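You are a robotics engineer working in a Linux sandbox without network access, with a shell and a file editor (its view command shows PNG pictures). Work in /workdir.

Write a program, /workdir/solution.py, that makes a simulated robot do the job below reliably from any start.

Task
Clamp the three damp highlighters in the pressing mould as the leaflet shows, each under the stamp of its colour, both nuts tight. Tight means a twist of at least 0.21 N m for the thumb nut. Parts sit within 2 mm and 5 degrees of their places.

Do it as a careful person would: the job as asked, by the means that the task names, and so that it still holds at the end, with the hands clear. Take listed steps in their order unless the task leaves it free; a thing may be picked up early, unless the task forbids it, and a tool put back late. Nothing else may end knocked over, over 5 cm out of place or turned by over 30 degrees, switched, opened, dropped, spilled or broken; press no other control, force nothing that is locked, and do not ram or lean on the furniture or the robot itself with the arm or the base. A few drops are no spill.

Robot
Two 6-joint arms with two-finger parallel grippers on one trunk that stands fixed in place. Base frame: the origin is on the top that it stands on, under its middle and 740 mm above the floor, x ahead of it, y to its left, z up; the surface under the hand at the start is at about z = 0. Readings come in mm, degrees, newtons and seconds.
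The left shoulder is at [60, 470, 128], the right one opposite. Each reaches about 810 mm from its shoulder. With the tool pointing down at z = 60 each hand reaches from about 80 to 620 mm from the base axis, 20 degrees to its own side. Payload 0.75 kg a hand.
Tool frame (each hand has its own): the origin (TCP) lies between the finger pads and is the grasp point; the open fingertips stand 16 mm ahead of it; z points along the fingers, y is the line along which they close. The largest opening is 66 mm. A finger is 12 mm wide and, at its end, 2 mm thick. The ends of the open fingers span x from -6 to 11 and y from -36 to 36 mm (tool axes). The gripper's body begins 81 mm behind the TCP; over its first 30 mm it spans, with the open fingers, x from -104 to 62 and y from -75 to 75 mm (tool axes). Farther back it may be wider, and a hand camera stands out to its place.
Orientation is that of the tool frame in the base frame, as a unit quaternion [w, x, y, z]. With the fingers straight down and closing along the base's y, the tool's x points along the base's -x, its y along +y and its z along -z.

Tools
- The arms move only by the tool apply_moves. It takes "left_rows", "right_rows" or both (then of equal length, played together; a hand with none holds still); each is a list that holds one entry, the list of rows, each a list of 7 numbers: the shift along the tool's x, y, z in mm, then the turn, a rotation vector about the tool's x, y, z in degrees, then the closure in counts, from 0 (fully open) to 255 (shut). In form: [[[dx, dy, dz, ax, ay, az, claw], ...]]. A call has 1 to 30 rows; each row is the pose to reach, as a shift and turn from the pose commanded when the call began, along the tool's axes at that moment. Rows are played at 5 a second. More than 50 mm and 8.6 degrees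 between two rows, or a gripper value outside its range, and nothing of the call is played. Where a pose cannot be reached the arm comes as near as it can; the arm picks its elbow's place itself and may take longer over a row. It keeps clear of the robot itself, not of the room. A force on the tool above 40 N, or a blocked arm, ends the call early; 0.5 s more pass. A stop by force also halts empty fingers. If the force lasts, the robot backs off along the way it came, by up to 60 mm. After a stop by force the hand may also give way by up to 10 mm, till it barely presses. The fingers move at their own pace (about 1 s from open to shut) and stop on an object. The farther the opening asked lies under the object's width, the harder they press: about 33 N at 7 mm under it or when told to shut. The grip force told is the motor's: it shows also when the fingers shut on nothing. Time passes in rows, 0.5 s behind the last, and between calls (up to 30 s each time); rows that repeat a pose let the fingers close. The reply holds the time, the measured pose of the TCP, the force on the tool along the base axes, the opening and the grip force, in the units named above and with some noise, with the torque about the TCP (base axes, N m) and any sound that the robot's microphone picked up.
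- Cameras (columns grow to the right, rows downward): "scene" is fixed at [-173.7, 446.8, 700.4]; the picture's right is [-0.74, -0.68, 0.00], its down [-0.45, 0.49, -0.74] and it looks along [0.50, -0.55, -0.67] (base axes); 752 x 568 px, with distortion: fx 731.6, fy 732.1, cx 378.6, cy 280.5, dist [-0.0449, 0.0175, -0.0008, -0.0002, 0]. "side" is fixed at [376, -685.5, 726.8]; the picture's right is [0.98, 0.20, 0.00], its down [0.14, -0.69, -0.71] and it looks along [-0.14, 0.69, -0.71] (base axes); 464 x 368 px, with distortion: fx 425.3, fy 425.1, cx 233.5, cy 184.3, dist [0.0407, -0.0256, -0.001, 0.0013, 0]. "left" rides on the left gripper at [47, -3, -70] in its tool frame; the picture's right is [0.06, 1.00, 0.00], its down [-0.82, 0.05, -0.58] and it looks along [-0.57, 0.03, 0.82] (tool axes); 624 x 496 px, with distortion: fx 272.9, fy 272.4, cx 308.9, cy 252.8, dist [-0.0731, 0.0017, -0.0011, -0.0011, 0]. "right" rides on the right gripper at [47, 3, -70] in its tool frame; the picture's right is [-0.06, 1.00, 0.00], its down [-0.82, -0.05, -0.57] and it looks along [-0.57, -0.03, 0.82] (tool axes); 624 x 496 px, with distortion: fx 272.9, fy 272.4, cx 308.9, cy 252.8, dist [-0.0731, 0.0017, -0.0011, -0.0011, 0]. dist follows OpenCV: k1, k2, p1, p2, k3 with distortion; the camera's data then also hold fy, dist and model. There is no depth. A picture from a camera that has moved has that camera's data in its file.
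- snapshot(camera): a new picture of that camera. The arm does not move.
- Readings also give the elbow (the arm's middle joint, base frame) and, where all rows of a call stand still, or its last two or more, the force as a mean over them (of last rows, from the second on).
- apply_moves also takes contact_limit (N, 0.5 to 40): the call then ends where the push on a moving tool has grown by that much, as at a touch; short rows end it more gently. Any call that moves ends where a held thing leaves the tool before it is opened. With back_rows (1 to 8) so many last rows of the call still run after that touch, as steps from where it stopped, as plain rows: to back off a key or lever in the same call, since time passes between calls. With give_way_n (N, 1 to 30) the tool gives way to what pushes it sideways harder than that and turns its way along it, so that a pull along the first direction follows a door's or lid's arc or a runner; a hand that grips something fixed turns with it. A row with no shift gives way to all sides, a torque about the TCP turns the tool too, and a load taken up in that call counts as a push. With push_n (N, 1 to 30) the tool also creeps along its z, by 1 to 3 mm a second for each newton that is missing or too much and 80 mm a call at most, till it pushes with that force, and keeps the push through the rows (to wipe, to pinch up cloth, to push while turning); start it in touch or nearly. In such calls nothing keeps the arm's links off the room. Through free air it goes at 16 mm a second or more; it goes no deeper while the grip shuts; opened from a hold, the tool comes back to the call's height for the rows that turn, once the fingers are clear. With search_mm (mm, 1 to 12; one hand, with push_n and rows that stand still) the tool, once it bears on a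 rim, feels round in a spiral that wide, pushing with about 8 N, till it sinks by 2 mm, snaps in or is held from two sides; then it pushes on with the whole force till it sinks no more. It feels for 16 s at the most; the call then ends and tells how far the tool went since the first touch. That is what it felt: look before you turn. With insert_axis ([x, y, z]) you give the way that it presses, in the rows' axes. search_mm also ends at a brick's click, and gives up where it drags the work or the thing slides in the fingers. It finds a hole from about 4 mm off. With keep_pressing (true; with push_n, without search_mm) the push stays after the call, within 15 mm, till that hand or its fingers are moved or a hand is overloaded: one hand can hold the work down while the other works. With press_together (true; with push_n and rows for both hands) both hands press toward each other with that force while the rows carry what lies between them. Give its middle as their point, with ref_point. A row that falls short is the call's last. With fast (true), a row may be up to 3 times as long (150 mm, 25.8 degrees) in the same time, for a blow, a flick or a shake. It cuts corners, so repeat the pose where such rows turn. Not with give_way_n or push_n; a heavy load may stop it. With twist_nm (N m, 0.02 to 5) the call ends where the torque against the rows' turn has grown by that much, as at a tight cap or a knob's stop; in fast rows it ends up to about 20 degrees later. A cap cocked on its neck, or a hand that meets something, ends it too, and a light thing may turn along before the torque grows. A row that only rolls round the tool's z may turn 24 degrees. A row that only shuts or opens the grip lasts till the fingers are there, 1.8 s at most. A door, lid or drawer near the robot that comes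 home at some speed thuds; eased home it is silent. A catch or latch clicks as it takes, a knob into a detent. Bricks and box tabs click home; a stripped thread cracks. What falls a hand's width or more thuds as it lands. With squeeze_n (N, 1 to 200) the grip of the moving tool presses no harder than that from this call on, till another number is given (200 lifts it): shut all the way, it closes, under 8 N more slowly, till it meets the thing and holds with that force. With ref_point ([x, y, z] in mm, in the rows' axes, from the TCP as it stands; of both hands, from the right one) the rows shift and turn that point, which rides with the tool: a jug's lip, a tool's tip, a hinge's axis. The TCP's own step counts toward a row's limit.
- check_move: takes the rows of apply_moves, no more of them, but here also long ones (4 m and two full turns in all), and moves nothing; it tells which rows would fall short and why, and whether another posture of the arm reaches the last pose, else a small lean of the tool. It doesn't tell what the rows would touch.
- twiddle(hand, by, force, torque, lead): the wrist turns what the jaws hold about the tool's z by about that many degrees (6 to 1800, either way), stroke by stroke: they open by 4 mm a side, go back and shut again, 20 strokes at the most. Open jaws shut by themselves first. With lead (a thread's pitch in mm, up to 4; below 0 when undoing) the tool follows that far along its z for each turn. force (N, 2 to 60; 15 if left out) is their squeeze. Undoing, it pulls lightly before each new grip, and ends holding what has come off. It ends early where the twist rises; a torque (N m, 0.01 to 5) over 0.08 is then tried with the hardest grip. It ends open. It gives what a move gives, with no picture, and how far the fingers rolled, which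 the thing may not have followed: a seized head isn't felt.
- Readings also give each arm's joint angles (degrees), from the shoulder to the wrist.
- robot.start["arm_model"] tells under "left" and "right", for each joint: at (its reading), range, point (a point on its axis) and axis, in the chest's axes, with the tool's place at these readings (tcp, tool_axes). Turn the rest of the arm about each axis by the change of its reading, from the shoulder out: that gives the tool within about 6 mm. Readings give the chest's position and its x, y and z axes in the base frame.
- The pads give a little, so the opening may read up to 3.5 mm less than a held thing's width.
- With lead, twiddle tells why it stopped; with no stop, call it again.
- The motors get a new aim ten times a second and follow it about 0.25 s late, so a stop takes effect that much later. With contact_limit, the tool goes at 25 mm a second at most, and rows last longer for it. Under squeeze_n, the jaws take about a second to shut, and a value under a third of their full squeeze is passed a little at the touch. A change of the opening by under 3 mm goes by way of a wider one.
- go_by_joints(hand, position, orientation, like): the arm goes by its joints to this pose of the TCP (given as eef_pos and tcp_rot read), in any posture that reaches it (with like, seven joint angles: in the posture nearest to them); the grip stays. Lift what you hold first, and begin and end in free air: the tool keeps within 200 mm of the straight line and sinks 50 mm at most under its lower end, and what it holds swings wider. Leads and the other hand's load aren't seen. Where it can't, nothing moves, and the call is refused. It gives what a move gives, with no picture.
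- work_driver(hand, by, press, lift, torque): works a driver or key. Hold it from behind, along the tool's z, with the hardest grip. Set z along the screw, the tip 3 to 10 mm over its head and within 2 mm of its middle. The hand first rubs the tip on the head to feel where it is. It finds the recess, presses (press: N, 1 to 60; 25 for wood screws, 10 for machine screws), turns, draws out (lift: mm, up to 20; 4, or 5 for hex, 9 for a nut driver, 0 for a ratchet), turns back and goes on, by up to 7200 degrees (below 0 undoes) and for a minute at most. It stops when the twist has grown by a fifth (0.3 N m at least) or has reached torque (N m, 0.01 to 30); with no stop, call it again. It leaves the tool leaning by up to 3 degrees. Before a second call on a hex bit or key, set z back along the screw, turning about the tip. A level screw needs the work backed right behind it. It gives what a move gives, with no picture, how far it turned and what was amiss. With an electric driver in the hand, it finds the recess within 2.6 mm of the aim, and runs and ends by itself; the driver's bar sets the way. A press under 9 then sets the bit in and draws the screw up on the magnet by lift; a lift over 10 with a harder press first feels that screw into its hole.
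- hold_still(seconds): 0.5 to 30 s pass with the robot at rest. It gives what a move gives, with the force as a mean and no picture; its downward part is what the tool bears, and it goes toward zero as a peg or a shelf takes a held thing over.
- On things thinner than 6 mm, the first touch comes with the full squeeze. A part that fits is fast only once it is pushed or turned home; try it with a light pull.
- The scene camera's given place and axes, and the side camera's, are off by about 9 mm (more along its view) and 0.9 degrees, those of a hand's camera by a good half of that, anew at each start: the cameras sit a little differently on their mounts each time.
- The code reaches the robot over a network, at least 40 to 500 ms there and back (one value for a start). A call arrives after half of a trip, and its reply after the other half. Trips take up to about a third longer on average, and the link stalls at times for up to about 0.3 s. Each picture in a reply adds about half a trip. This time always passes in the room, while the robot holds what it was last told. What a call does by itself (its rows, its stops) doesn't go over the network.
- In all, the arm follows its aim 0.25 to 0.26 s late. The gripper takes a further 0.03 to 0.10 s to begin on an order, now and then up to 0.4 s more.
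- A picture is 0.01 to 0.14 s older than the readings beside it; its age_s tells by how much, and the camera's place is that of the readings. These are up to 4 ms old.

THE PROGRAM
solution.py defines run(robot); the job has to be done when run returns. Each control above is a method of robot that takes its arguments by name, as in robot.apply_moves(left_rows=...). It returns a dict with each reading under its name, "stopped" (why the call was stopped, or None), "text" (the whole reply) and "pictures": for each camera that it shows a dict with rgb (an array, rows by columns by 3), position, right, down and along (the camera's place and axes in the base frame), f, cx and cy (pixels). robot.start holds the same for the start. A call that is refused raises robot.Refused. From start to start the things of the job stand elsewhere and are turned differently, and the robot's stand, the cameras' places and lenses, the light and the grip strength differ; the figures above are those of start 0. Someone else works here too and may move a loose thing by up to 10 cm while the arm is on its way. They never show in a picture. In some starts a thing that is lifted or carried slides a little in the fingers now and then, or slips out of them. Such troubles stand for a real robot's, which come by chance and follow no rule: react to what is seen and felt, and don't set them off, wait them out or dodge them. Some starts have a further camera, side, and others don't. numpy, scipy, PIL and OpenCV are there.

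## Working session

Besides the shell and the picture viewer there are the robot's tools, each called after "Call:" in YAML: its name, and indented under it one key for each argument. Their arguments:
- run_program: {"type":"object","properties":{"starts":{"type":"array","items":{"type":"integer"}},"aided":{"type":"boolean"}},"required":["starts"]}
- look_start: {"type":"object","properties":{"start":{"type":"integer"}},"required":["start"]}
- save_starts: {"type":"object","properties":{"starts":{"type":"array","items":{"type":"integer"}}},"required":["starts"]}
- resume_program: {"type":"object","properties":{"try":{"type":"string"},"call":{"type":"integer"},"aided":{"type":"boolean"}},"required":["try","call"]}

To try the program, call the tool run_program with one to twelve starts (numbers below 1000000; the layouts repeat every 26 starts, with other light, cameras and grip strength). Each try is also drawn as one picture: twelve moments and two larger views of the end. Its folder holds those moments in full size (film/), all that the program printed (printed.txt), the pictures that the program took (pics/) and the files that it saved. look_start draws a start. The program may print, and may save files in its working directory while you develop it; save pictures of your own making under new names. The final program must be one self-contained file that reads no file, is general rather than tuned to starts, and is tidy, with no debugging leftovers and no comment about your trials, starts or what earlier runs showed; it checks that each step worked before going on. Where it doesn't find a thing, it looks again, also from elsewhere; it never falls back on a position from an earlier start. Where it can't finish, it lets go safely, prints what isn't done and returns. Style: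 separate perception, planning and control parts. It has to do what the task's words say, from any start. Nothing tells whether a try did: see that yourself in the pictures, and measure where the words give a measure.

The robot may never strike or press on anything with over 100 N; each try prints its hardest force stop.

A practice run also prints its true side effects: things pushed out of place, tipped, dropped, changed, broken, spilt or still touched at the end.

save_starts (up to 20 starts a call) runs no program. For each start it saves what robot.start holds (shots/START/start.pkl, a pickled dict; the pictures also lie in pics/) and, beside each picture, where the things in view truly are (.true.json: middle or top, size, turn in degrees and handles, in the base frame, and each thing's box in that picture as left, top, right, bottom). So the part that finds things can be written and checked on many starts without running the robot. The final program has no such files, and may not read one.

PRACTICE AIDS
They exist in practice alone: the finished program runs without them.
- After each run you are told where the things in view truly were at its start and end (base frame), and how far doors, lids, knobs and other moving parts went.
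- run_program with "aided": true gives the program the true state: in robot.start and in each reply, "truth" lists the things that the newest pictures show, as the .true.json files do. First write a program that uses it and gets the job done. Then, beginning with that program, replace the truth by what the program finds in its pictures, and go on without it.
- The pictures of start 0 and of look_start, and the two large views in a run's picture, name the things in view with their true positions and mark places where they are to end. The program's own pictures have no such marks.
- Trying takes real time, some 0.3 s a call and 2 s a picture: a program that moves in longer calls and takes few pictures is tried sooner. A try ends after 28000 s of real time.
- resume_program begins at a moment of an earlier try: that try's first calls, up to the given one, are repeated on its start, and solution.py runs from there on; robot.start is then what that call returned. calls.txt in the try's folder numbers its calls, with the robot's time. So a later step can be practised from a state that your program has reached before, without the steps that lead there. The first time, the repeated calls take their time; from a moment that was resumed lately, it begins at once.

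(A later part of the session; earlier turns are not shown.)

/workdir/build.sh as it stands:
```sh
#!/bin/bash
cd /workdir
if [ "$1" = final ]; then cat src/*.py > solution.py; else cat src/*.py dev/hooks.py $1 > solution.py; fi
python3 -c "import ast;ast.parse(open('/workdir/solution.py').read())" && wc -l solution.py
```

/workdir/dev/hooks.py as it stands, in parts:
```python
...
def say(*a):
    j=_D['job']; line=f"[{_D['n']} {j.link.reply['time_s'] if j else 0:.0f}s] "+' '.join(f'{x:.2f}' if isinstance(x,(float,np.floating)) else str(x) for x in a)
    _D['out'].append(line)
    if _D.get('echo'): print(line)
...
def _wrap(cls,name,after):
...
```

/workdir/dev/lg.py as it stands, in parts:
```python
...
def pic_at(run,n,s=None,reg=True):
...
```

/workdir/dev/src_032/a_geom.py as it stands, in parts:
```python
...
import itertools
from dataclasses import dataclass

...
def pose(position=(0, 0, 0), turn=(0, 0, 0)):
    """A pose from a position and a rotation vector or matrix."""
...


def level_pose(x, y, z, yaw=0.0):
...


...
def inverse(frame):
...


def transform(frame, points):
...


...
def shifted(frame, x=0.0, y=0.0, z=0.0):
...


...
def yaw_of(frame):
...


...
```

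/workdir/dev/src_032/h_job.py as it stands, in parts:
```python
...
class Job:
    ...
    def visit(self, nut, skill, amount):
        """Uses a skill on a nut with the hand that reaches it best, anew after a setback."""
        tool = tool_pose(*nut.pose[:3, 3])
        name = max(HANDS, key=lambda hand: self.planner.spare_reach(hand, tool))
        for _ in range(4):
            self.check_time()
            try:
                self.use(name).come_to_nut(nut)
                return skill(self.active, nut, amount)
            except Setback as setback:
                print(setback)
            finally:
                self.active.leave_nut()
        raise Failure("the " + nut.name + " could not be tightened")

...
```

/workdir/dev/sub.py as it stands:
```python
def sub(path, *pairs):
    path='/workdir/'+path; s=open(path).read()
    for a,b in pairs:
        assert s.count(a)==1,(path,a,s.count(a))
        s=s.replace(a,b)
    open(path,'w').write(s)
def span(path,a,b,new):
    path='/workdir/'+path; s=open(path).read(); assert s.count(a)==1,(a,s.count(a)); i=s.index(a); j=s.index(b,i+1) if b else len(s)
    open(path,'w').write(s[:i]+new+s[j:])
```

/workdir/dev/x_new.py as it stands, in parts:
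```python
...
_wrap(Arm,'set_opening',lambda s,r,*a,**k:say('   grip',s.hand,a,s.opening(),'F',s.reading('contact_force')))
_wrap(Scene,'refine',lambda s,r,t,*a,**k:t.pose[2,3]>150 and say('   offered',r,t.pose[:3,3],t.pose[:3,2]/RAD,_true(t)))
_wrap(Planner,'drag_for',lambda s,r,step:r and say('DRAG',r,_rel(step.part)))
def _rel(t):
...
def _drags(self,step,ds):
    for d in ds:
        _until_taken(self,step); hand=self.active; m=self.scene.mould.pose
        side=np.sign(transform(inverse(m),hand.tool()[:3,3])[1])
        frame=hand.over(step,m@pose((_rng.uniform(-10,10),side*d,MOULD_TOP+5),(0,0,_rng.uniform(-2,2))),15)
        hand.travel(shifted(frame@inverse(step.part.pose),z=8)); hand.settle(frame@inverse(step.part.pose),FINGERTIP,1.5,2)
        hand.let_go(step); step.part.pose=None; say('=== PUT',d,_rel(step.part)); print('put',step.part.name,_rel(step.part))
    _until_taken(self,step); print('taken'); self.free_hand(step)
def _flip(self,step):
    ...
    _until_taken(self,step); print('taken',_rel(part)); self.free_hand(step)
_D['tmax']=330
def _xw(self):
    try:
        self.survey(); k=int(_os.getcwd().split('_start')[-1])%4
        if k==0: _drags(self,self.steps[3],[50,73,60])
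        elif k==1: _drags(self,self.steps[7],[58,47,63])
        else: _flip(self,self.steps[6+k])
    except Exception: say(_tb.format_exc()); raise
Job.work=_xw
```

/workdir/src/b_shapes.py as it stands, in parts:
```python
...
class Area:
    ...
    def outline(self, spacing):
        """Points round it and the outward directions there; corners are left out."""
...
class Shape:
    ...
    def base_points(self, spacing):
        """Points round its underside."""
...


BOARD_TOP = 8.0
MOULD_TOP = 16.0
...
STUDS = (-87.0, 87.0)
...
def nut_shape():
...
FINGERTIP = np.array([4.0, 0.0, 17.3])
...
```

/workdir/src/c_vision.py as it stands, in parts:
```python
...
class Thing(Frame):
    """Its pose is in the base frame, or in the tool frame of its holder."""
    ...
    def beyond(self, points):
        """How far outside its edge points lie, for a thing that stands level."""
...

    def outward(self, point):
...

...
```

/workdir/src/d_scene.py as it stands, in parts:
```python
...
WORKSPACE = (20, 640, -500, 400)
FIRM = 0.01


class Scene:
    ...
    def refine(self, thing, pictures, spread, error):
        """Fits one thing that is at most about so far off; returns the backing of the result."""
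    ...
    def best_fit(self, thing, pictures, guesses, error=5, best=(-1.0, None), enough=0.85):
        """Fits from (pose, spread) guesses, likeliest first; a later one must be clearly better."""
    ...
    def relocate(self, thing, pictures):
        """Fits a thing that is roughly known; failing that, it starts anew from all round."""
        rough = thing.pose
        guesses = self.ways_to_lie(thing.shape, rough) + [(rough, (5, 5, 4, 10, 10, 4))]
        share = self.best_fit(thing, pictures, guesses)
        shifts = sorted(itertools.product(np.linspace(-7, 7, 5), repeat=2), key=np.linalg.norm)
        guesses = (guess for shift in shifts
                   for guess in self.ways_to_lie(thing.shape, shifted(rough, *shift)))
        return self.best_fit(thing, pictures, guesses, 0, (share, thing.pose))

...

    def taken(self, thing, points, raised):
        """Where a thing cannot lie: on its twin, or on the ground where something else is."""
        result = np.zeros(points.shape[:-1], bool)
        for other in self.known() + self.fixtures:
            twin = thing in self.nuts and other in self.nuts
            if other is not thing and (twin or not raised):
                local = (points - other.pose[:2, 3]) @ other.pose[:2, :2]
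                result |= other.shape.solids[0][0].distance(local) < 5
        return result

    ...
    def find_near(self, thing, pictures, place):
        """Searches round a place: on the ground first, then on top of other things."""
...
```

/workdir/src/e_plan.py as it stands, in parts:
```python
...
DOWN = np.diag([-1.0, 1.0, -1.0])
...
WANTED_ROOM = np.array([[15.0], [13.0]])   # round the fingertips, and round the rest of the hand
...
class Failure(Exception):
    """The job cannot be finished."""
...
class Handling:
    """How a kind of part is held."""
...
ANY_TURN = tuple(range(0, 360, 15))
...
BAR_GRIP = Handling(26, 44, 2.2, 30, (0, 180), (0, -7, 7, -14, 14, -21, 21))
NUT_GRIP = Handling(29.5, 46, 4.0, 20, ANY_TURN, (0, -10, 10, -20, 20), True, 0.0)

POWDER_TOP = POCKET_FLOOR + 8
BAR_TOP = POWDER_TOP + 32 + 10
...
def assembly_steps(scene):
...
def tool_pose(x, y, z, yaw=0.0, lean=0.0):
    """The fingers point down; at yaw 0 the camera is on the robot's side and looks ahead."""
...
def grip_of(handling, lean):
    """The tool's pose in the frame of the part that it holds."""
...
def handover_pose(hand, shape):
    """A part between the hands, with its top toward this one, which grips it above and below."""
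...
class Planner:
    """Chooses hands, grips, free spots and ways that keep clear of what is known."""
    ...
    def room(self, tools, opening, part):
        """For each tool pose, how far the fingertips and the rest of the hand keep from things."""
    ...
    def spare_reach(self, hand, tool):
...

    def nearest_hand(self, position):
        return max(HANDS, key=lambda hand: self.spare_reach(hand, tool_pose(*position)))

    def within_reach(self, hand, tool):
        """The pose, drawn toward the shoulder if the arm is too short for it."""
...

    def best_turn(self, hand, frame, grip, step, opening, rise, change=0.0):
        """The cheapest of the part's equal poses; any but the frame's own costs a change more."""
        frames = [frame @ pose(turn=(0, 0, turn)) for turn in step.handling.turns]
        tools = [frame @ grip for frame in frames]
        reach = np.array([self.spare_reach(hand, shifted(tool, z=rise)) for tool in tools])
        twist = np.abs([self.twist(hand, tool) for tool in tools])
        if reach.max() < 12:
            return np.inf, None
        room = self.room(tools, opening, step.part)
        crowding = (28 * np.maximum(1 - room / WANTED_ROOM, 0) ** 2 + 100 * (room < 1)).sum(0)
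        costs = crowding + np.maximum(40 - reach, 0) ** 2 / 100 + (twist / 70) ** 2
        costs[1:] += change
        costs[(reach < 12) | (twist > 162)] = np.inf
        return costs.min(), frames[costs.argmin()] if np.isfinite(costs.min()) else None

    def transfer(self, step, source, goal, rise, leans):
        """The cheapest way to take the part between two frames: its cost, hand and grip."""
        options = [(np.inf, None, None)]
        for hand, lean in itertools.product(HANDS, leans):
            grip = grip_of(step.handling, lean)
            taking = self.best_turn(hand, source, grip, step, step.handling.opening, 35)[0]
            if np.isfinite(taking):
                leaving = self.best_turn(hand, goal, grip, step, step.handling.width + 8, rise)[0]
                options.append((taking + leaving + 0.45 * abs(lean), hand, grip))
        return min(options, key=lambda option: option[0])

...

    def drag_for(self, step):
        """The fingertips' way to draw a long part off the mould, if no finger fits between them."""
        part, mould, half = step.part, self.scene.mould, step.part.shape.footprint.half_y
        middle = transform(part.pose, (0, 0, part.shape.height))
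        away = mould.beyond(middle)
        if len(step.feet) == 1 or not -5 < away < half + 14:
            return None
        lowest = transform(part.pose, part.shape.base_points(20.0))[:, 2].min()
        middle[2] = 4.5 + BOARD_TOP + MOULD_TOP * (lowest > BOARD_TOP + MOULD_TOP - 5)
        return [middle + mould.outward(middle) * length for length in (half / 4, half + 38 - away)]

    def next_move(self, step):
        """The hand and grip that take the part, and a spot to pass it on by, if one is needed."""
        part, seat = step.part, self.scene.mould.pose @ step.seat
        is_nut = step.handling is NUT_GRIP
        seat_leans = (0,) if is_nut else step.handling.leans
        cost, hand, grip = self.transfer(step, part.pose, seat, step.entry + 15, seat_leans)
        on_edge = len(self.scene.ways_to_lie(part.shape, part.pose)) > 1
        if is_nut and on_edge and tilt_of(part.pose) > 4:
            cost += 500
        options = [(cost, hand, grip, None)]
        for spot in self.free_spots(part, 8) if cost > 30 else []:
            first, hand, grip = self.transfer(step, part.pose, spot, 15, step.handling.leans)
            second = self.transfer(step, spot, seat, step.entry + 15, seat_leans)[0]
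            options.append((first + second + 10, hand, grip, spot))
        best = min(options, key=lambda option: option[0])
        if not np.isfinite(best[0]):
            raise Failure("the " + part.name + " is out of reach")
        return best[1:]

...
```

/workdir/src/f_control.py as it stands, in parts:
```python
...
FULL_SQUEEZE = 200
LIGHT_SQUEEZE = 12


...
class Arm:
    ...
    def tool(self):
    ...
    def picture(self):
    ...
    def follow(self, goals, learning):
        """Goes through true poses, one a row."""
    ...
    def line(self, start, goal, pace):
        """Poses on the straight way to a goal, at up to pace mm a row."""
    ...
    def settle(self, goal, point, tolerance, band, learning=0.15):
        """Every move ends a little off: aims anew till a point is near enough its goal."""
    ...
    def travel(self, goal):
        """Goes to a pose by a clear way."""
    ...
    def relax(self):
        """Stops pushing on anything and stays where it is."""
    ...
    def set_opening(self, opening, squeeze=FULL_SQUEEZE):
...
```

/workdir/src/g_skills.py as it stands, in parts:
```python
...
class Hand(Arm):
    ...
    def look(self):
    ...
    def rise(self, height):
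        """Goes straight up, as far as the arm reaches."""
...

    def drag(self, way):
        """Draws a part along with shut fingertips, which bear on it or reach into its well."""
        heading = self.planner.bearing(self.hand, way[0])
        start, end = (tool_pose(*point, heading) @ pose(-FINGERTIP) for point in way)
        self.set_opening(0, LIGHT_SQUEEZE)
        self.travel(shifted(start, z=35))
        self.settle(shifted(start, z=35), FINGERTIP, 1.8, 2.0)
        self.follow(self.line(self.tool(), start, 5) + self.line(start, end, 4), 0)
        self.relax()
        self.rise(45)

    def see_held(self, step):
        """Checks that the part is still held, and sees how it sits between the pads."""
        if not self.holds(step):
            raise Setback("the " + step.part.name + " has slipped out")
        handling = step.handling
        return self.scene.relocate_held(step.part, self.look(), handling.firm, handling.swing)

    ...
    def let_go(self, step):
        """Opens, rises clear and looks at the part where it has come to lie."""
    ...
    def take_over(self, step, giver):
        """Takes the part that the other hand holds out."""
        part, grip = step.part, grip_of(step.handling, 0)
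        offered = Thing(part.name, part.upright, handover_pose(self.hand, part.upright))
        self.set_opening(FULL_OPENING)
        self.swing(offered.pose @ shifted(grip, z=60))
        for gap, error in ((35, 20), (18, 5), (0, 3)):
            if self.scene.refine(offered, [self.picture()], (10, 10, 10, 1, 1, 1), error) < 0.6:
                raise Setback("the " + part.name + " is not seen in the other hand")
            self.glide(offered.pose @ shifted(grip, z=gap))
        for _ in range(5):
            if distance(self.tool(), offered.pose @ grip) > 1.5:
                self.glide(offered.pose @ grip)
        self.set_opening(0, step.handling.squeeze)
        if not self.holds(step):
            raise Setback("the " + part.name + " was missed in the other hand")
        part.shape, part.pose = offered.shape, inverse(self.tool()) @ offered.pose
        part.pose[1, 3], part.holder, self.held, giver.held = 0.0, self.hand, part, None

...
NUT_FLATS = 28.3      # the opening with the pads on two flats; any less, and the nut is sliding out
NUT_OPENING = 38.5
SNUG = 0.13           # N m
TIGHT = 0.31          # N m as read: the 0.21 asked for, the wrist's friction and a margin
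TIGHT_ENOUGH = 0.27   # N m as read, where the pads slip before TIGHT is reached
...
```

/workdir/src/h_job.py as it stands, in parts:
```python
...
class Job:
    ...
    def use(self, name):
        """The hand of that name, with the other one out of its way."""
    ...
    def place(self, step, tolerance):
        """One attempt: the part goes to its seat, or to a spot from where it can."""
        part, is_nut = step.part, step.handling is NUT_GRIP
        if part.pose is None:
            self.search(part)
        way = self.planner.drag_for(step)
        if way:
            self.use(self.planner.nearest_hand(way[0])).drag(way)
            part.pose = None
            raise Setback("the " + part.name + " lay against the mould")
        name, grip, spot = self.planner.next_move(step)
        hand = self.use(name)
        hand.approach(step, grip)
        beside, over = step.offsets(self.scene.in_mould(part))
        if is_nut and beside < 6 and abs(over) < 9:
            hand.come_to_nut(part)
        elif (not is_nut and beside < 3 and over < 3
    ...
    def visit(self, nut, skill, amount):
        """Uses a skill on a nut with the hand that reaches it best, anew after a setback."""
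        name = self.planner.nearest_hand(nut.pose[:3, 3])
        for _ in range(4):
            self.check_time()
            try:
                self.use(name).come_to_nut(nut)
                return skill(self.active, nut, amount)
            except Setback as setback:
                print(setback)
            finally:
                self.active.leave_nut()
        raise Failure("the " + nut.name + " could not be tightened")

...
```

View /workdir/pics/t1.png

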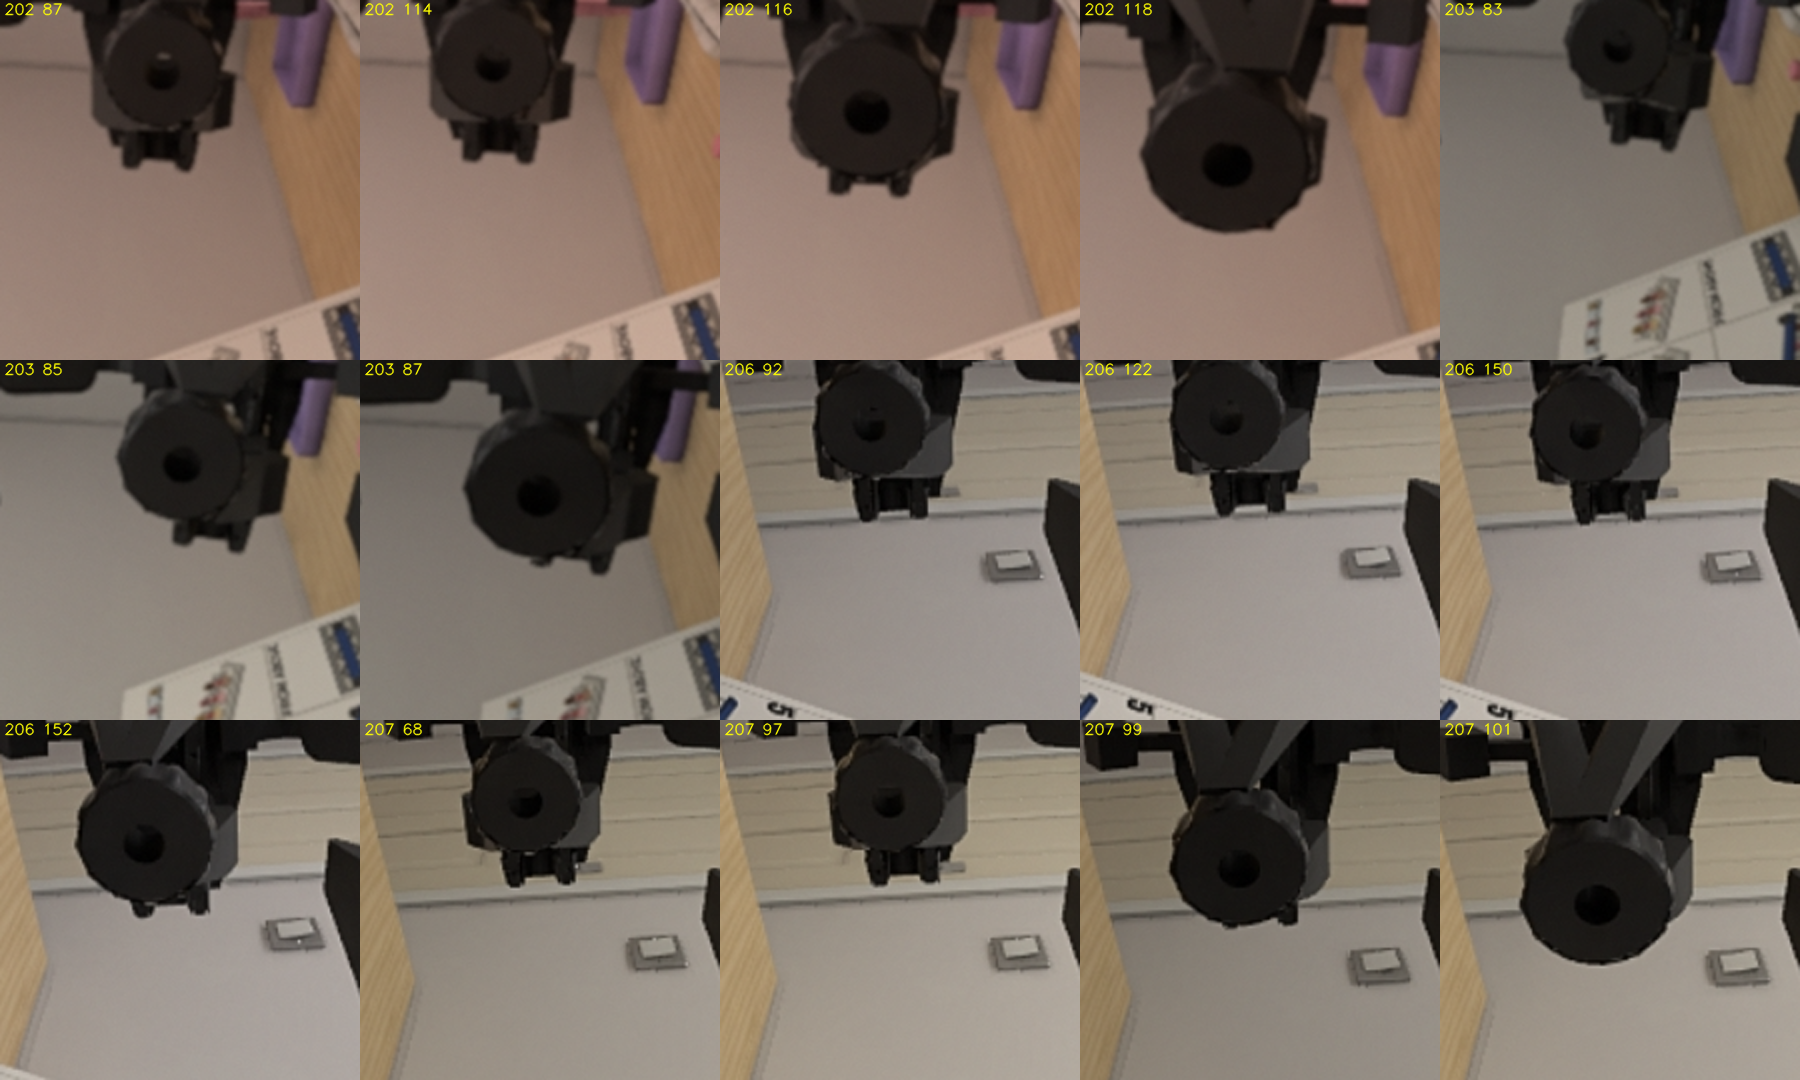

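```bash
cd /workdir && sed -n 1,22p src/a_geom.py; cat > /tmp/e2.py <<'E'
exec(open('/workdir/dev/sub.py').read())
sub('src/a_geom.py',('import dataclass','import dataclass, replace'))
span('src/e_plan.py','    def drag_for(self','    def next_move(self','''    def is_hemmed_in(self, step):
        """Whether a long part lies against the mould, so that no finger fits between them."""
        shape = step.part.shape
        away = self.scene.mould.beyond(transform(step.part.pose, (0, 0, shape.height)))
        return len(step.feet) > 1 and -5 < away < shape.footprint.half_y + 14

    def drag_for(self, step):
        """The hand that draws such a part off, and the tool's first and last pose.

        The shut fingertips go into the plate's middle well; their corner into a hole of the bar."""
        part, mould, hooking = step.part, self.scene.mould, replace(step, handling=HOOK)
        holes, lead, lean = ((0,), 7, 0) if part is self.scene.plate else (STUDS, -1, -22)
        top, grip = part.pose @ pose((0, 0, part.shape.height)), grip_of(HOOK, lean)
        lowest = transform(part.pose, part.shape.base_points(20.0))[:, 2].min()
        floor = BOARD_TOP + MOULD_TOP * (lowest > BOARD_TOP + MOULD_TOP - 5)
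        spots = [level_pose(*transform(top, (x, 0, 0))[:2], floor) for x in holes]
        options = [(*self.best_turn(hand, spot, grip, hooking, 0, 35), hand)
                   for hand in HANDS for spot in spots]
        _, frame, hand = min(options, key=lambda option: option[0])
        if frame is None:
            raise Failure("the " + part.name + " cannot be drawn off the mould")
        length = part.shape.footprint.half_y + 38 - mould.beyond(top[:3, 3])
        return hand, [shifted(frame @ grip, *way * mould.outward(top[:3, 3]))
                      for way in (lead, length)]

''')
sub('src/e_plan.py',
('''    def nearest_hand(self, position):
        return max(HANDS, key=lambda hand: self.spare_reach(hand, tool_pose(*position)))

''',''),
('''(0, -10, 10, -20, 20), True, 0.0)
''','''(0, -10, 10, -20, 20), True, 0.0)
HOOK = Handling(0, 0, 4.5, 12, ANY_TURN, (), pad_x=9.5)
'''))
span('src/g_skills.py','    def drag(self','    def see_held(self','''    def drag(self, start, end):
        """Hooks the shut fingertips into a part and draws it along."""
        self.set_opening(0, HOOK.squeeze)
        self.travel(shifted(start, z=35))
        self.look()
        self.settle(shifted(start, z=35), FINGERTIP, 1.0, 2.0)
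        self.follow(self.line(self.tool(), start, 5) + self.line(start, end, 4), 0)
        self.relax()
        self.rise(45)

''')
sub('src/f_control.py',('LIGHT_SQUEEZE = 12\n',''))
sub('src/g_skills.py',('NUT_OPENING = 38.5\n','NUT_OPENING = 38.5\nLIGHT_SQUEEZE = 12\n'),
('''self.scene.refine(offered, [self.picture()], (10, 10, 10, 1, 1, 1), error) < 0.6:''','''self.scene.relocate_offered(offered, self.picture(), error) < 0.6:'''))
sub('src/d_scene.py',
('''        shifts = sorted(itertools.product(np.linspace(-7, 7, 5), repeat=2), key=np.linalg.norm)
        guesses = (guess for shift in shifts
''','''        guesses = (guess for shift in ALL_ROUND
'''),
('FIRM = 0.01\n','FIRM = 0.01\nALL_ROUND = sorted(itertools.product(np.linspace(-7, 7, 5), repeat=2), key=np.linalg.norm)\n'),
('''    def taken(self, thing''','''    def relocate_offered(self, thing, picture, error):
        """Fits a part that the other hand holds out, where a dark one has no clear outline."""
        guesses = [(thing.pose @ pose((*shift, 0)), (4, 4, 4, 1, 1, 1)) for shift in ALL_ROUND]
        share = self.refine(thing, [picture], (10, 10, 10, 1, 1, 1), error)
        return self.best_fit(thing, [picture], guesses, 0, (share, thing.pose), 0.75)

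    def taken(self, thing'''))
sub('src/h_job.py',
('''        way = self.planner.drag_for(step)
        if way:
            self.use(self.planner.nearest_hand(way[0])).drag(way)
''','''        if self.planner.is_hemmed_in(step):
            name, way = self.planner.drag_for(step)
            self.use(name).drag(*way)
'''),
('''        name = self.planner.nearest_hand(nut.pose[:3, 3])
''','''        tool = tool_pose(*nut.pose[:3, 3])
        name = max(HANDS, key=lambda hand: self.planner.spare_reach(hand, tool))
'''))
sub('dev/x_new.py',("r and say('DRAG',r,_rel(step.part))","say('DRAG',r[0],[x[:3,3] for x in r[1]],yaw_of(r[1][0]@pose(turn=DOWN)),_rel(step.part))"),
("_wrap(Scene,'refine',lambda s,r,t,*a,**k:t.pose[2,3]>150 and","_wrap(Scene,'relocate_offered',lambda s,r,t,*a,**k:t.pose[2,3]>150 and"))
E
python3 /tmp/e2.py; cat > /tmp/t3.py <<'E'
exec(open('/workdir/dev/lg.py').read())
for S,ms in ((202,(87,114)),(203,(83,)),(206,(92,122,150)),(207,(68,97))):
    for m in ms:
        s,pic,tr=pic_at(f'033_start{S}',m,reg=False)
        L=max([x for x in tr if 'nut' in x['name'] and 'centre' in x],key=lambda x:x['centre'][2])
        t=Thing('n',nut_shape(),handover_pose(pic.eye.hand,nut_shape())); t0=time.time()
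        print(S,m,round(s.relocate_offered(t,pic,20),2),transform(t.pose,(0,0,8.5))-L['centre'],round(time.time()-t0,1))
for run,m,nm in [('032_start206',109,'plate'),('032_start210',384,'plate'),('032_start221',333,'plate'),('032_start201',393,'plate'),('032_start205',312,'bar'),('032_start208',311,'bar')]:
    s,pic,tr=pic_at(run,m); t=getattr(s,nm); L=[x for x in tr if t.name in x['name'] and 'centre' in x][0]
    ok=s.find_near(t,[pic],pic.tool()); step=[x for x in assembly_steps(s) if x.part is t][0]; P=Planner(s)
    h,w=P.drag_for(step)
    print(run,P.is_hemmed_in(step),L['centre'],h,[transform(x,FINGERTIP) for x in w],round(yaw_of(w[0]@pose(turn=DOWN))),P.room(w,0,t).ravel(),[round(P.spare_reach(h,x)) for x in w])
E
python3 /tmp/t3.py
```

```text
"""Clamps three highlighter pans in the pressing mould.

Order of work, as on the leaflet: pans, guide plate, stamps, clamp bar, thumb nuts.
Lengths are in millimetres and angles in degrees; a pose is a 4 x 4 matrix.
"""
import itertools
from dataclasses import dataclass

import cv2
import numpy as np
from scipy import ndimage
from scipy.linalg import block_diag

# --------------------------------------------------------------------------------------
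# Geometry
# --------------------------------------------------------------------------------------

RAD = np.pi / 180
UP = np.array([0.0, 0.0, 1.0])


def unit(v):
202 87 0.68 [ 3.43 -6.61  1.54] 0.2
202 114 0.82 [ 3.54 -8.89  2.25] 0.0
203 83 0.92 [-4.51 -3.6   1.48] 0.1
206 92 0.8 [-2.23  3.31  0.67] 0.0
206 122 0.8 [-2.33  2.13  1.21] 0.1
206 150 0.77 [-0.66  5.21  0.55] 0.0
207 68 0.85 [-0.1   5.81  1.33] 0.0
207 97 0.8 [-0.33  5.35  1.23] 0.0
032_start206 True [344.0, -14.0, 27.0] right [array([355.35, -13.94,  12.5 ]), array([407.6 , -13.93,  12.5 ])] 0 [11.92 40.   10.39  5.41] [51, 21]
032_start210 True [393.0, -63.0, 27.0] right [array([404.07, -65.22,  12.5 ]), array([454.91, -65.62,  12.5 ])] 0 [13.3  40.   11.68  0.  ] [63, 29]
032_start221 True [350.0, -13.0, 25.0] right [array([361.34, -14.54,  12.5 ]), array([405.4 , -14.72,  12.5 ])] 0 [20.09 40.   18.3   6.13] [48, 23]
032_start201 True [420.0, -63.0, 14.0] right [array([432.13, -61.25,  12.5 ]), array([458.22, -61.19,  12.5 ])] 45 [34.97 40.   29.18 10.42] [40, 22]
032_start205 True [405.0, -30.0, 13.0] right [array([ 405.77, -112.33,   14.56]), array([ 439.11, -112.55,   14.56])] 90 [12.38 40.   10.48 38.27] [152, 126]
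032_start208 True [231.0, -11.0, 13.0] left [array([ 237.39, -102.62,   14.56]), array([ 207.32, -102.68,   14.56])] -75 [13.9  40.   13.34 40.  ] [76, 84]
```

```bash
cd /workdir && cat > /tmp/e3.py <<'E'
exec(open('/workdir/dev/sub.py').read())
sub('src/a_geom.py',('import dataclass, replace','import dataclass'))
sub('src/e_plan.py',('HOOK = Handling(0, 0, 4.5, 12, ANY_TURN, (), pad_x=9.5)\n','''WELL_HOOK = Handling(0, 0, 4.5, 12, ANY_TURN, (0,))
HOLE_HOOK = Handling(0, 0, 4.5, 12, ANY_TURN, (-22,), pad_x=9.5)
'''))
span('src/e_plan.py','    def best_turn(self','    def transfer(self','''    def costs(self, hand, tools, opening, part, rise):
        """How awkward each tool pose is: crowded, far out or with the wrist rolled far."""
        reach = np.array([self.spare_reach(hand, shifted(tool, z=rise)) for tool in tools])
        twist = np.abs([self.twist(hand, tool) for tool in tools])
        if reach.max() < 12:
            return np.full(len(tools), np.inf)
        room = self.room(tools, opening, part)
        crowding = (28 * np.maximum(1 - room / WANTED_ROOM, 0) ** 2 + 100 * (room < 1)).sum(0)
        costs = crowding + np.maximum(40 - reach, 0) ** 2 / 100 + (twist / 70) ** 2
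        return np.where((reach < 12) | (twist > 162), np.inf, costs)

    def best_turn(self, hand, frame, grip, step, opening, rise, change=0.0):
        """The cheapest of the part's equal poses; any but the frame's own costs a change more."""
        frames = [frame @ pose(turn=(0, 0, turn)) for turn in step.handling.turns]
        costs = self.costs(hand, [frame @ grip for frame in frames], opening, step.part, rise)
        costs[1:] += change
        return costs.min(), frames[costs.argmin()] if np.isfinite(costs.min()) else None

''')
span('src/e_plan.py','    def drag_for(self','    def next_move(self','''    def drag_for(self, part):
        """The hand that draws such a part off, and the tool's first and last pose.

        The shut fingertips go into the plate's middle well; their corner into a hole of the bar."""
        mould, top = self.scene.mould, part.pose @ pose((0, 0, part.shape.height))
        hook, holes, lead = HOLE_HOOK, STUDS, -1
        if part is self.scene.plate:
            hook, holes, lead = WELL_HOOK, (0,), 7
        length = part.shape.footprint.half_y + 38 - mould.beyond(top[:3, 3])
        lowest = transform(part.pose, part.shape.base_points(20.0))[:, 2].min()
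        floor = BOARD_TOP + MOULD_TOP * (lowest > BOARD_TOP + MOULD_TOP - 5)
        options = []
        for hand, x, turn in itertools.product(HANDS, holes, hook.turns):
            hole = level_pose(*transform(top, (x, 0, 0))[:2], floor, turn)
            tools = [shifted(hole @ grip_of(hook, *hook.leans), *way * mould.outward(top[:3, 3]))
                     for way in (lead, length)]
            options.append((self.costs(hand, tools, 0, part, 35).sum(), hand, tools))
        best = min(options, key=lambda option: option[0])
        if not np.isfinite(best[0]):
            raise Failure("the " + part.name + " cannot be drawn off the mould")
        return best[1:]

''')
sub('src/g_skills.py',('HOOK.squeeze','WELL_HOOK.squeeze'))
sub('src/h_job.py',('drag_for(step)','drag_for(part)'))
sub('dev/x_new.py',("lambda s,r,step:say('DRAG'","lambda s,r,part:say('DRAG'"),("DOWN)),_rel(step.part))","DOWN)),_rel(part))"))
E
python3 /tmp/e3.py; sed -i 's/drag_for(step)/drag_for(t)/' /tmp/t3.py; time python3 /tmp/t3.py | tail -6
```

```text
032_start206 True [344.0, -14.0, 27.0] right [array([349.85, -14.94,  12.5 ]), array([402.1 , -14.93,  12.5 ])] 90 [ 8.59 40.    6.   37.3 ] [54, 25]
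032_start210 True [393.0, -63.0, 27.0] right [array([398.57, -66.22,  12.5 ]), array([449.41, -66.62,  12.5 ])] 90 [ 9.96 40.    7.17 30.47] [66, 33]
032_start221 True [350.0, -13.0, 25.0] right [array([355.84, -15.54,  12.5 ]), array([399.9 , -15.72,  12.5 ])] 90 [16.76 40.   13.56 37.46] [51, 26]
032_start201 True [420.0, -63.0, 14.0] right [array([427.53, -65.85,  12.5 ]), array([453.63, -65.79,  12.5 ])] 45 [30.36 40.   25.17 14.27] [46, 29]
032_start205 True [405.0, -30.0, 13.0] right [array([ 405.77, -112.33,   14.56]), array([ 439.11, -112.55,   14.56])] 90 [12.38 40.   10.48 38.27] [152, 126]
032_start208 True [231.0, -11.0, 13.0] left [array([ 237.39, -102.62,   14.56]), array([ 207.32, -102.68,   14.56])] -75 [13.9  40.   13.34 40.  ] [76, 84]
real	0m2.646s
user	0m2.683s
sys	0m0.144s
```

```bash
cd /workdir && python3 - <<'E'
exec(open('/workdir/dev/sub.py').read())
sub('dev/x_new.py',("[58,47,63])","[57,63,50])"),("        else: _flip(self,self.steps[6+k])","        elif k==2: _flip(self,self.steps[8])\n        else: _drags(self,self.steps[1],[47,54,44])"),("_D['tmax']=330","_D['tmax']=260"),
("""        hand.travel(shifted(frame@inverse(step.part.pose),z=8)); hand.settle(frame@inverse(step.part.pose),FINGERTIP,1.5,2)
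        hand.let_go(step);""","""        try: hand.travel(shifted(frame@inverse(step.part.pose),z=8)); hand.settle(frame@inverse(step.part.pose),FINGERTIP,1.5,2)
        except Setback as e: print('dev',e)
        hand.let_go(step);"""),
("Job.work=_xw","Job.work=_xw\nJob.finish=lambda s:None"))
E
./build.sh dev/x_new.py
```

```text
2444 solution.py
```

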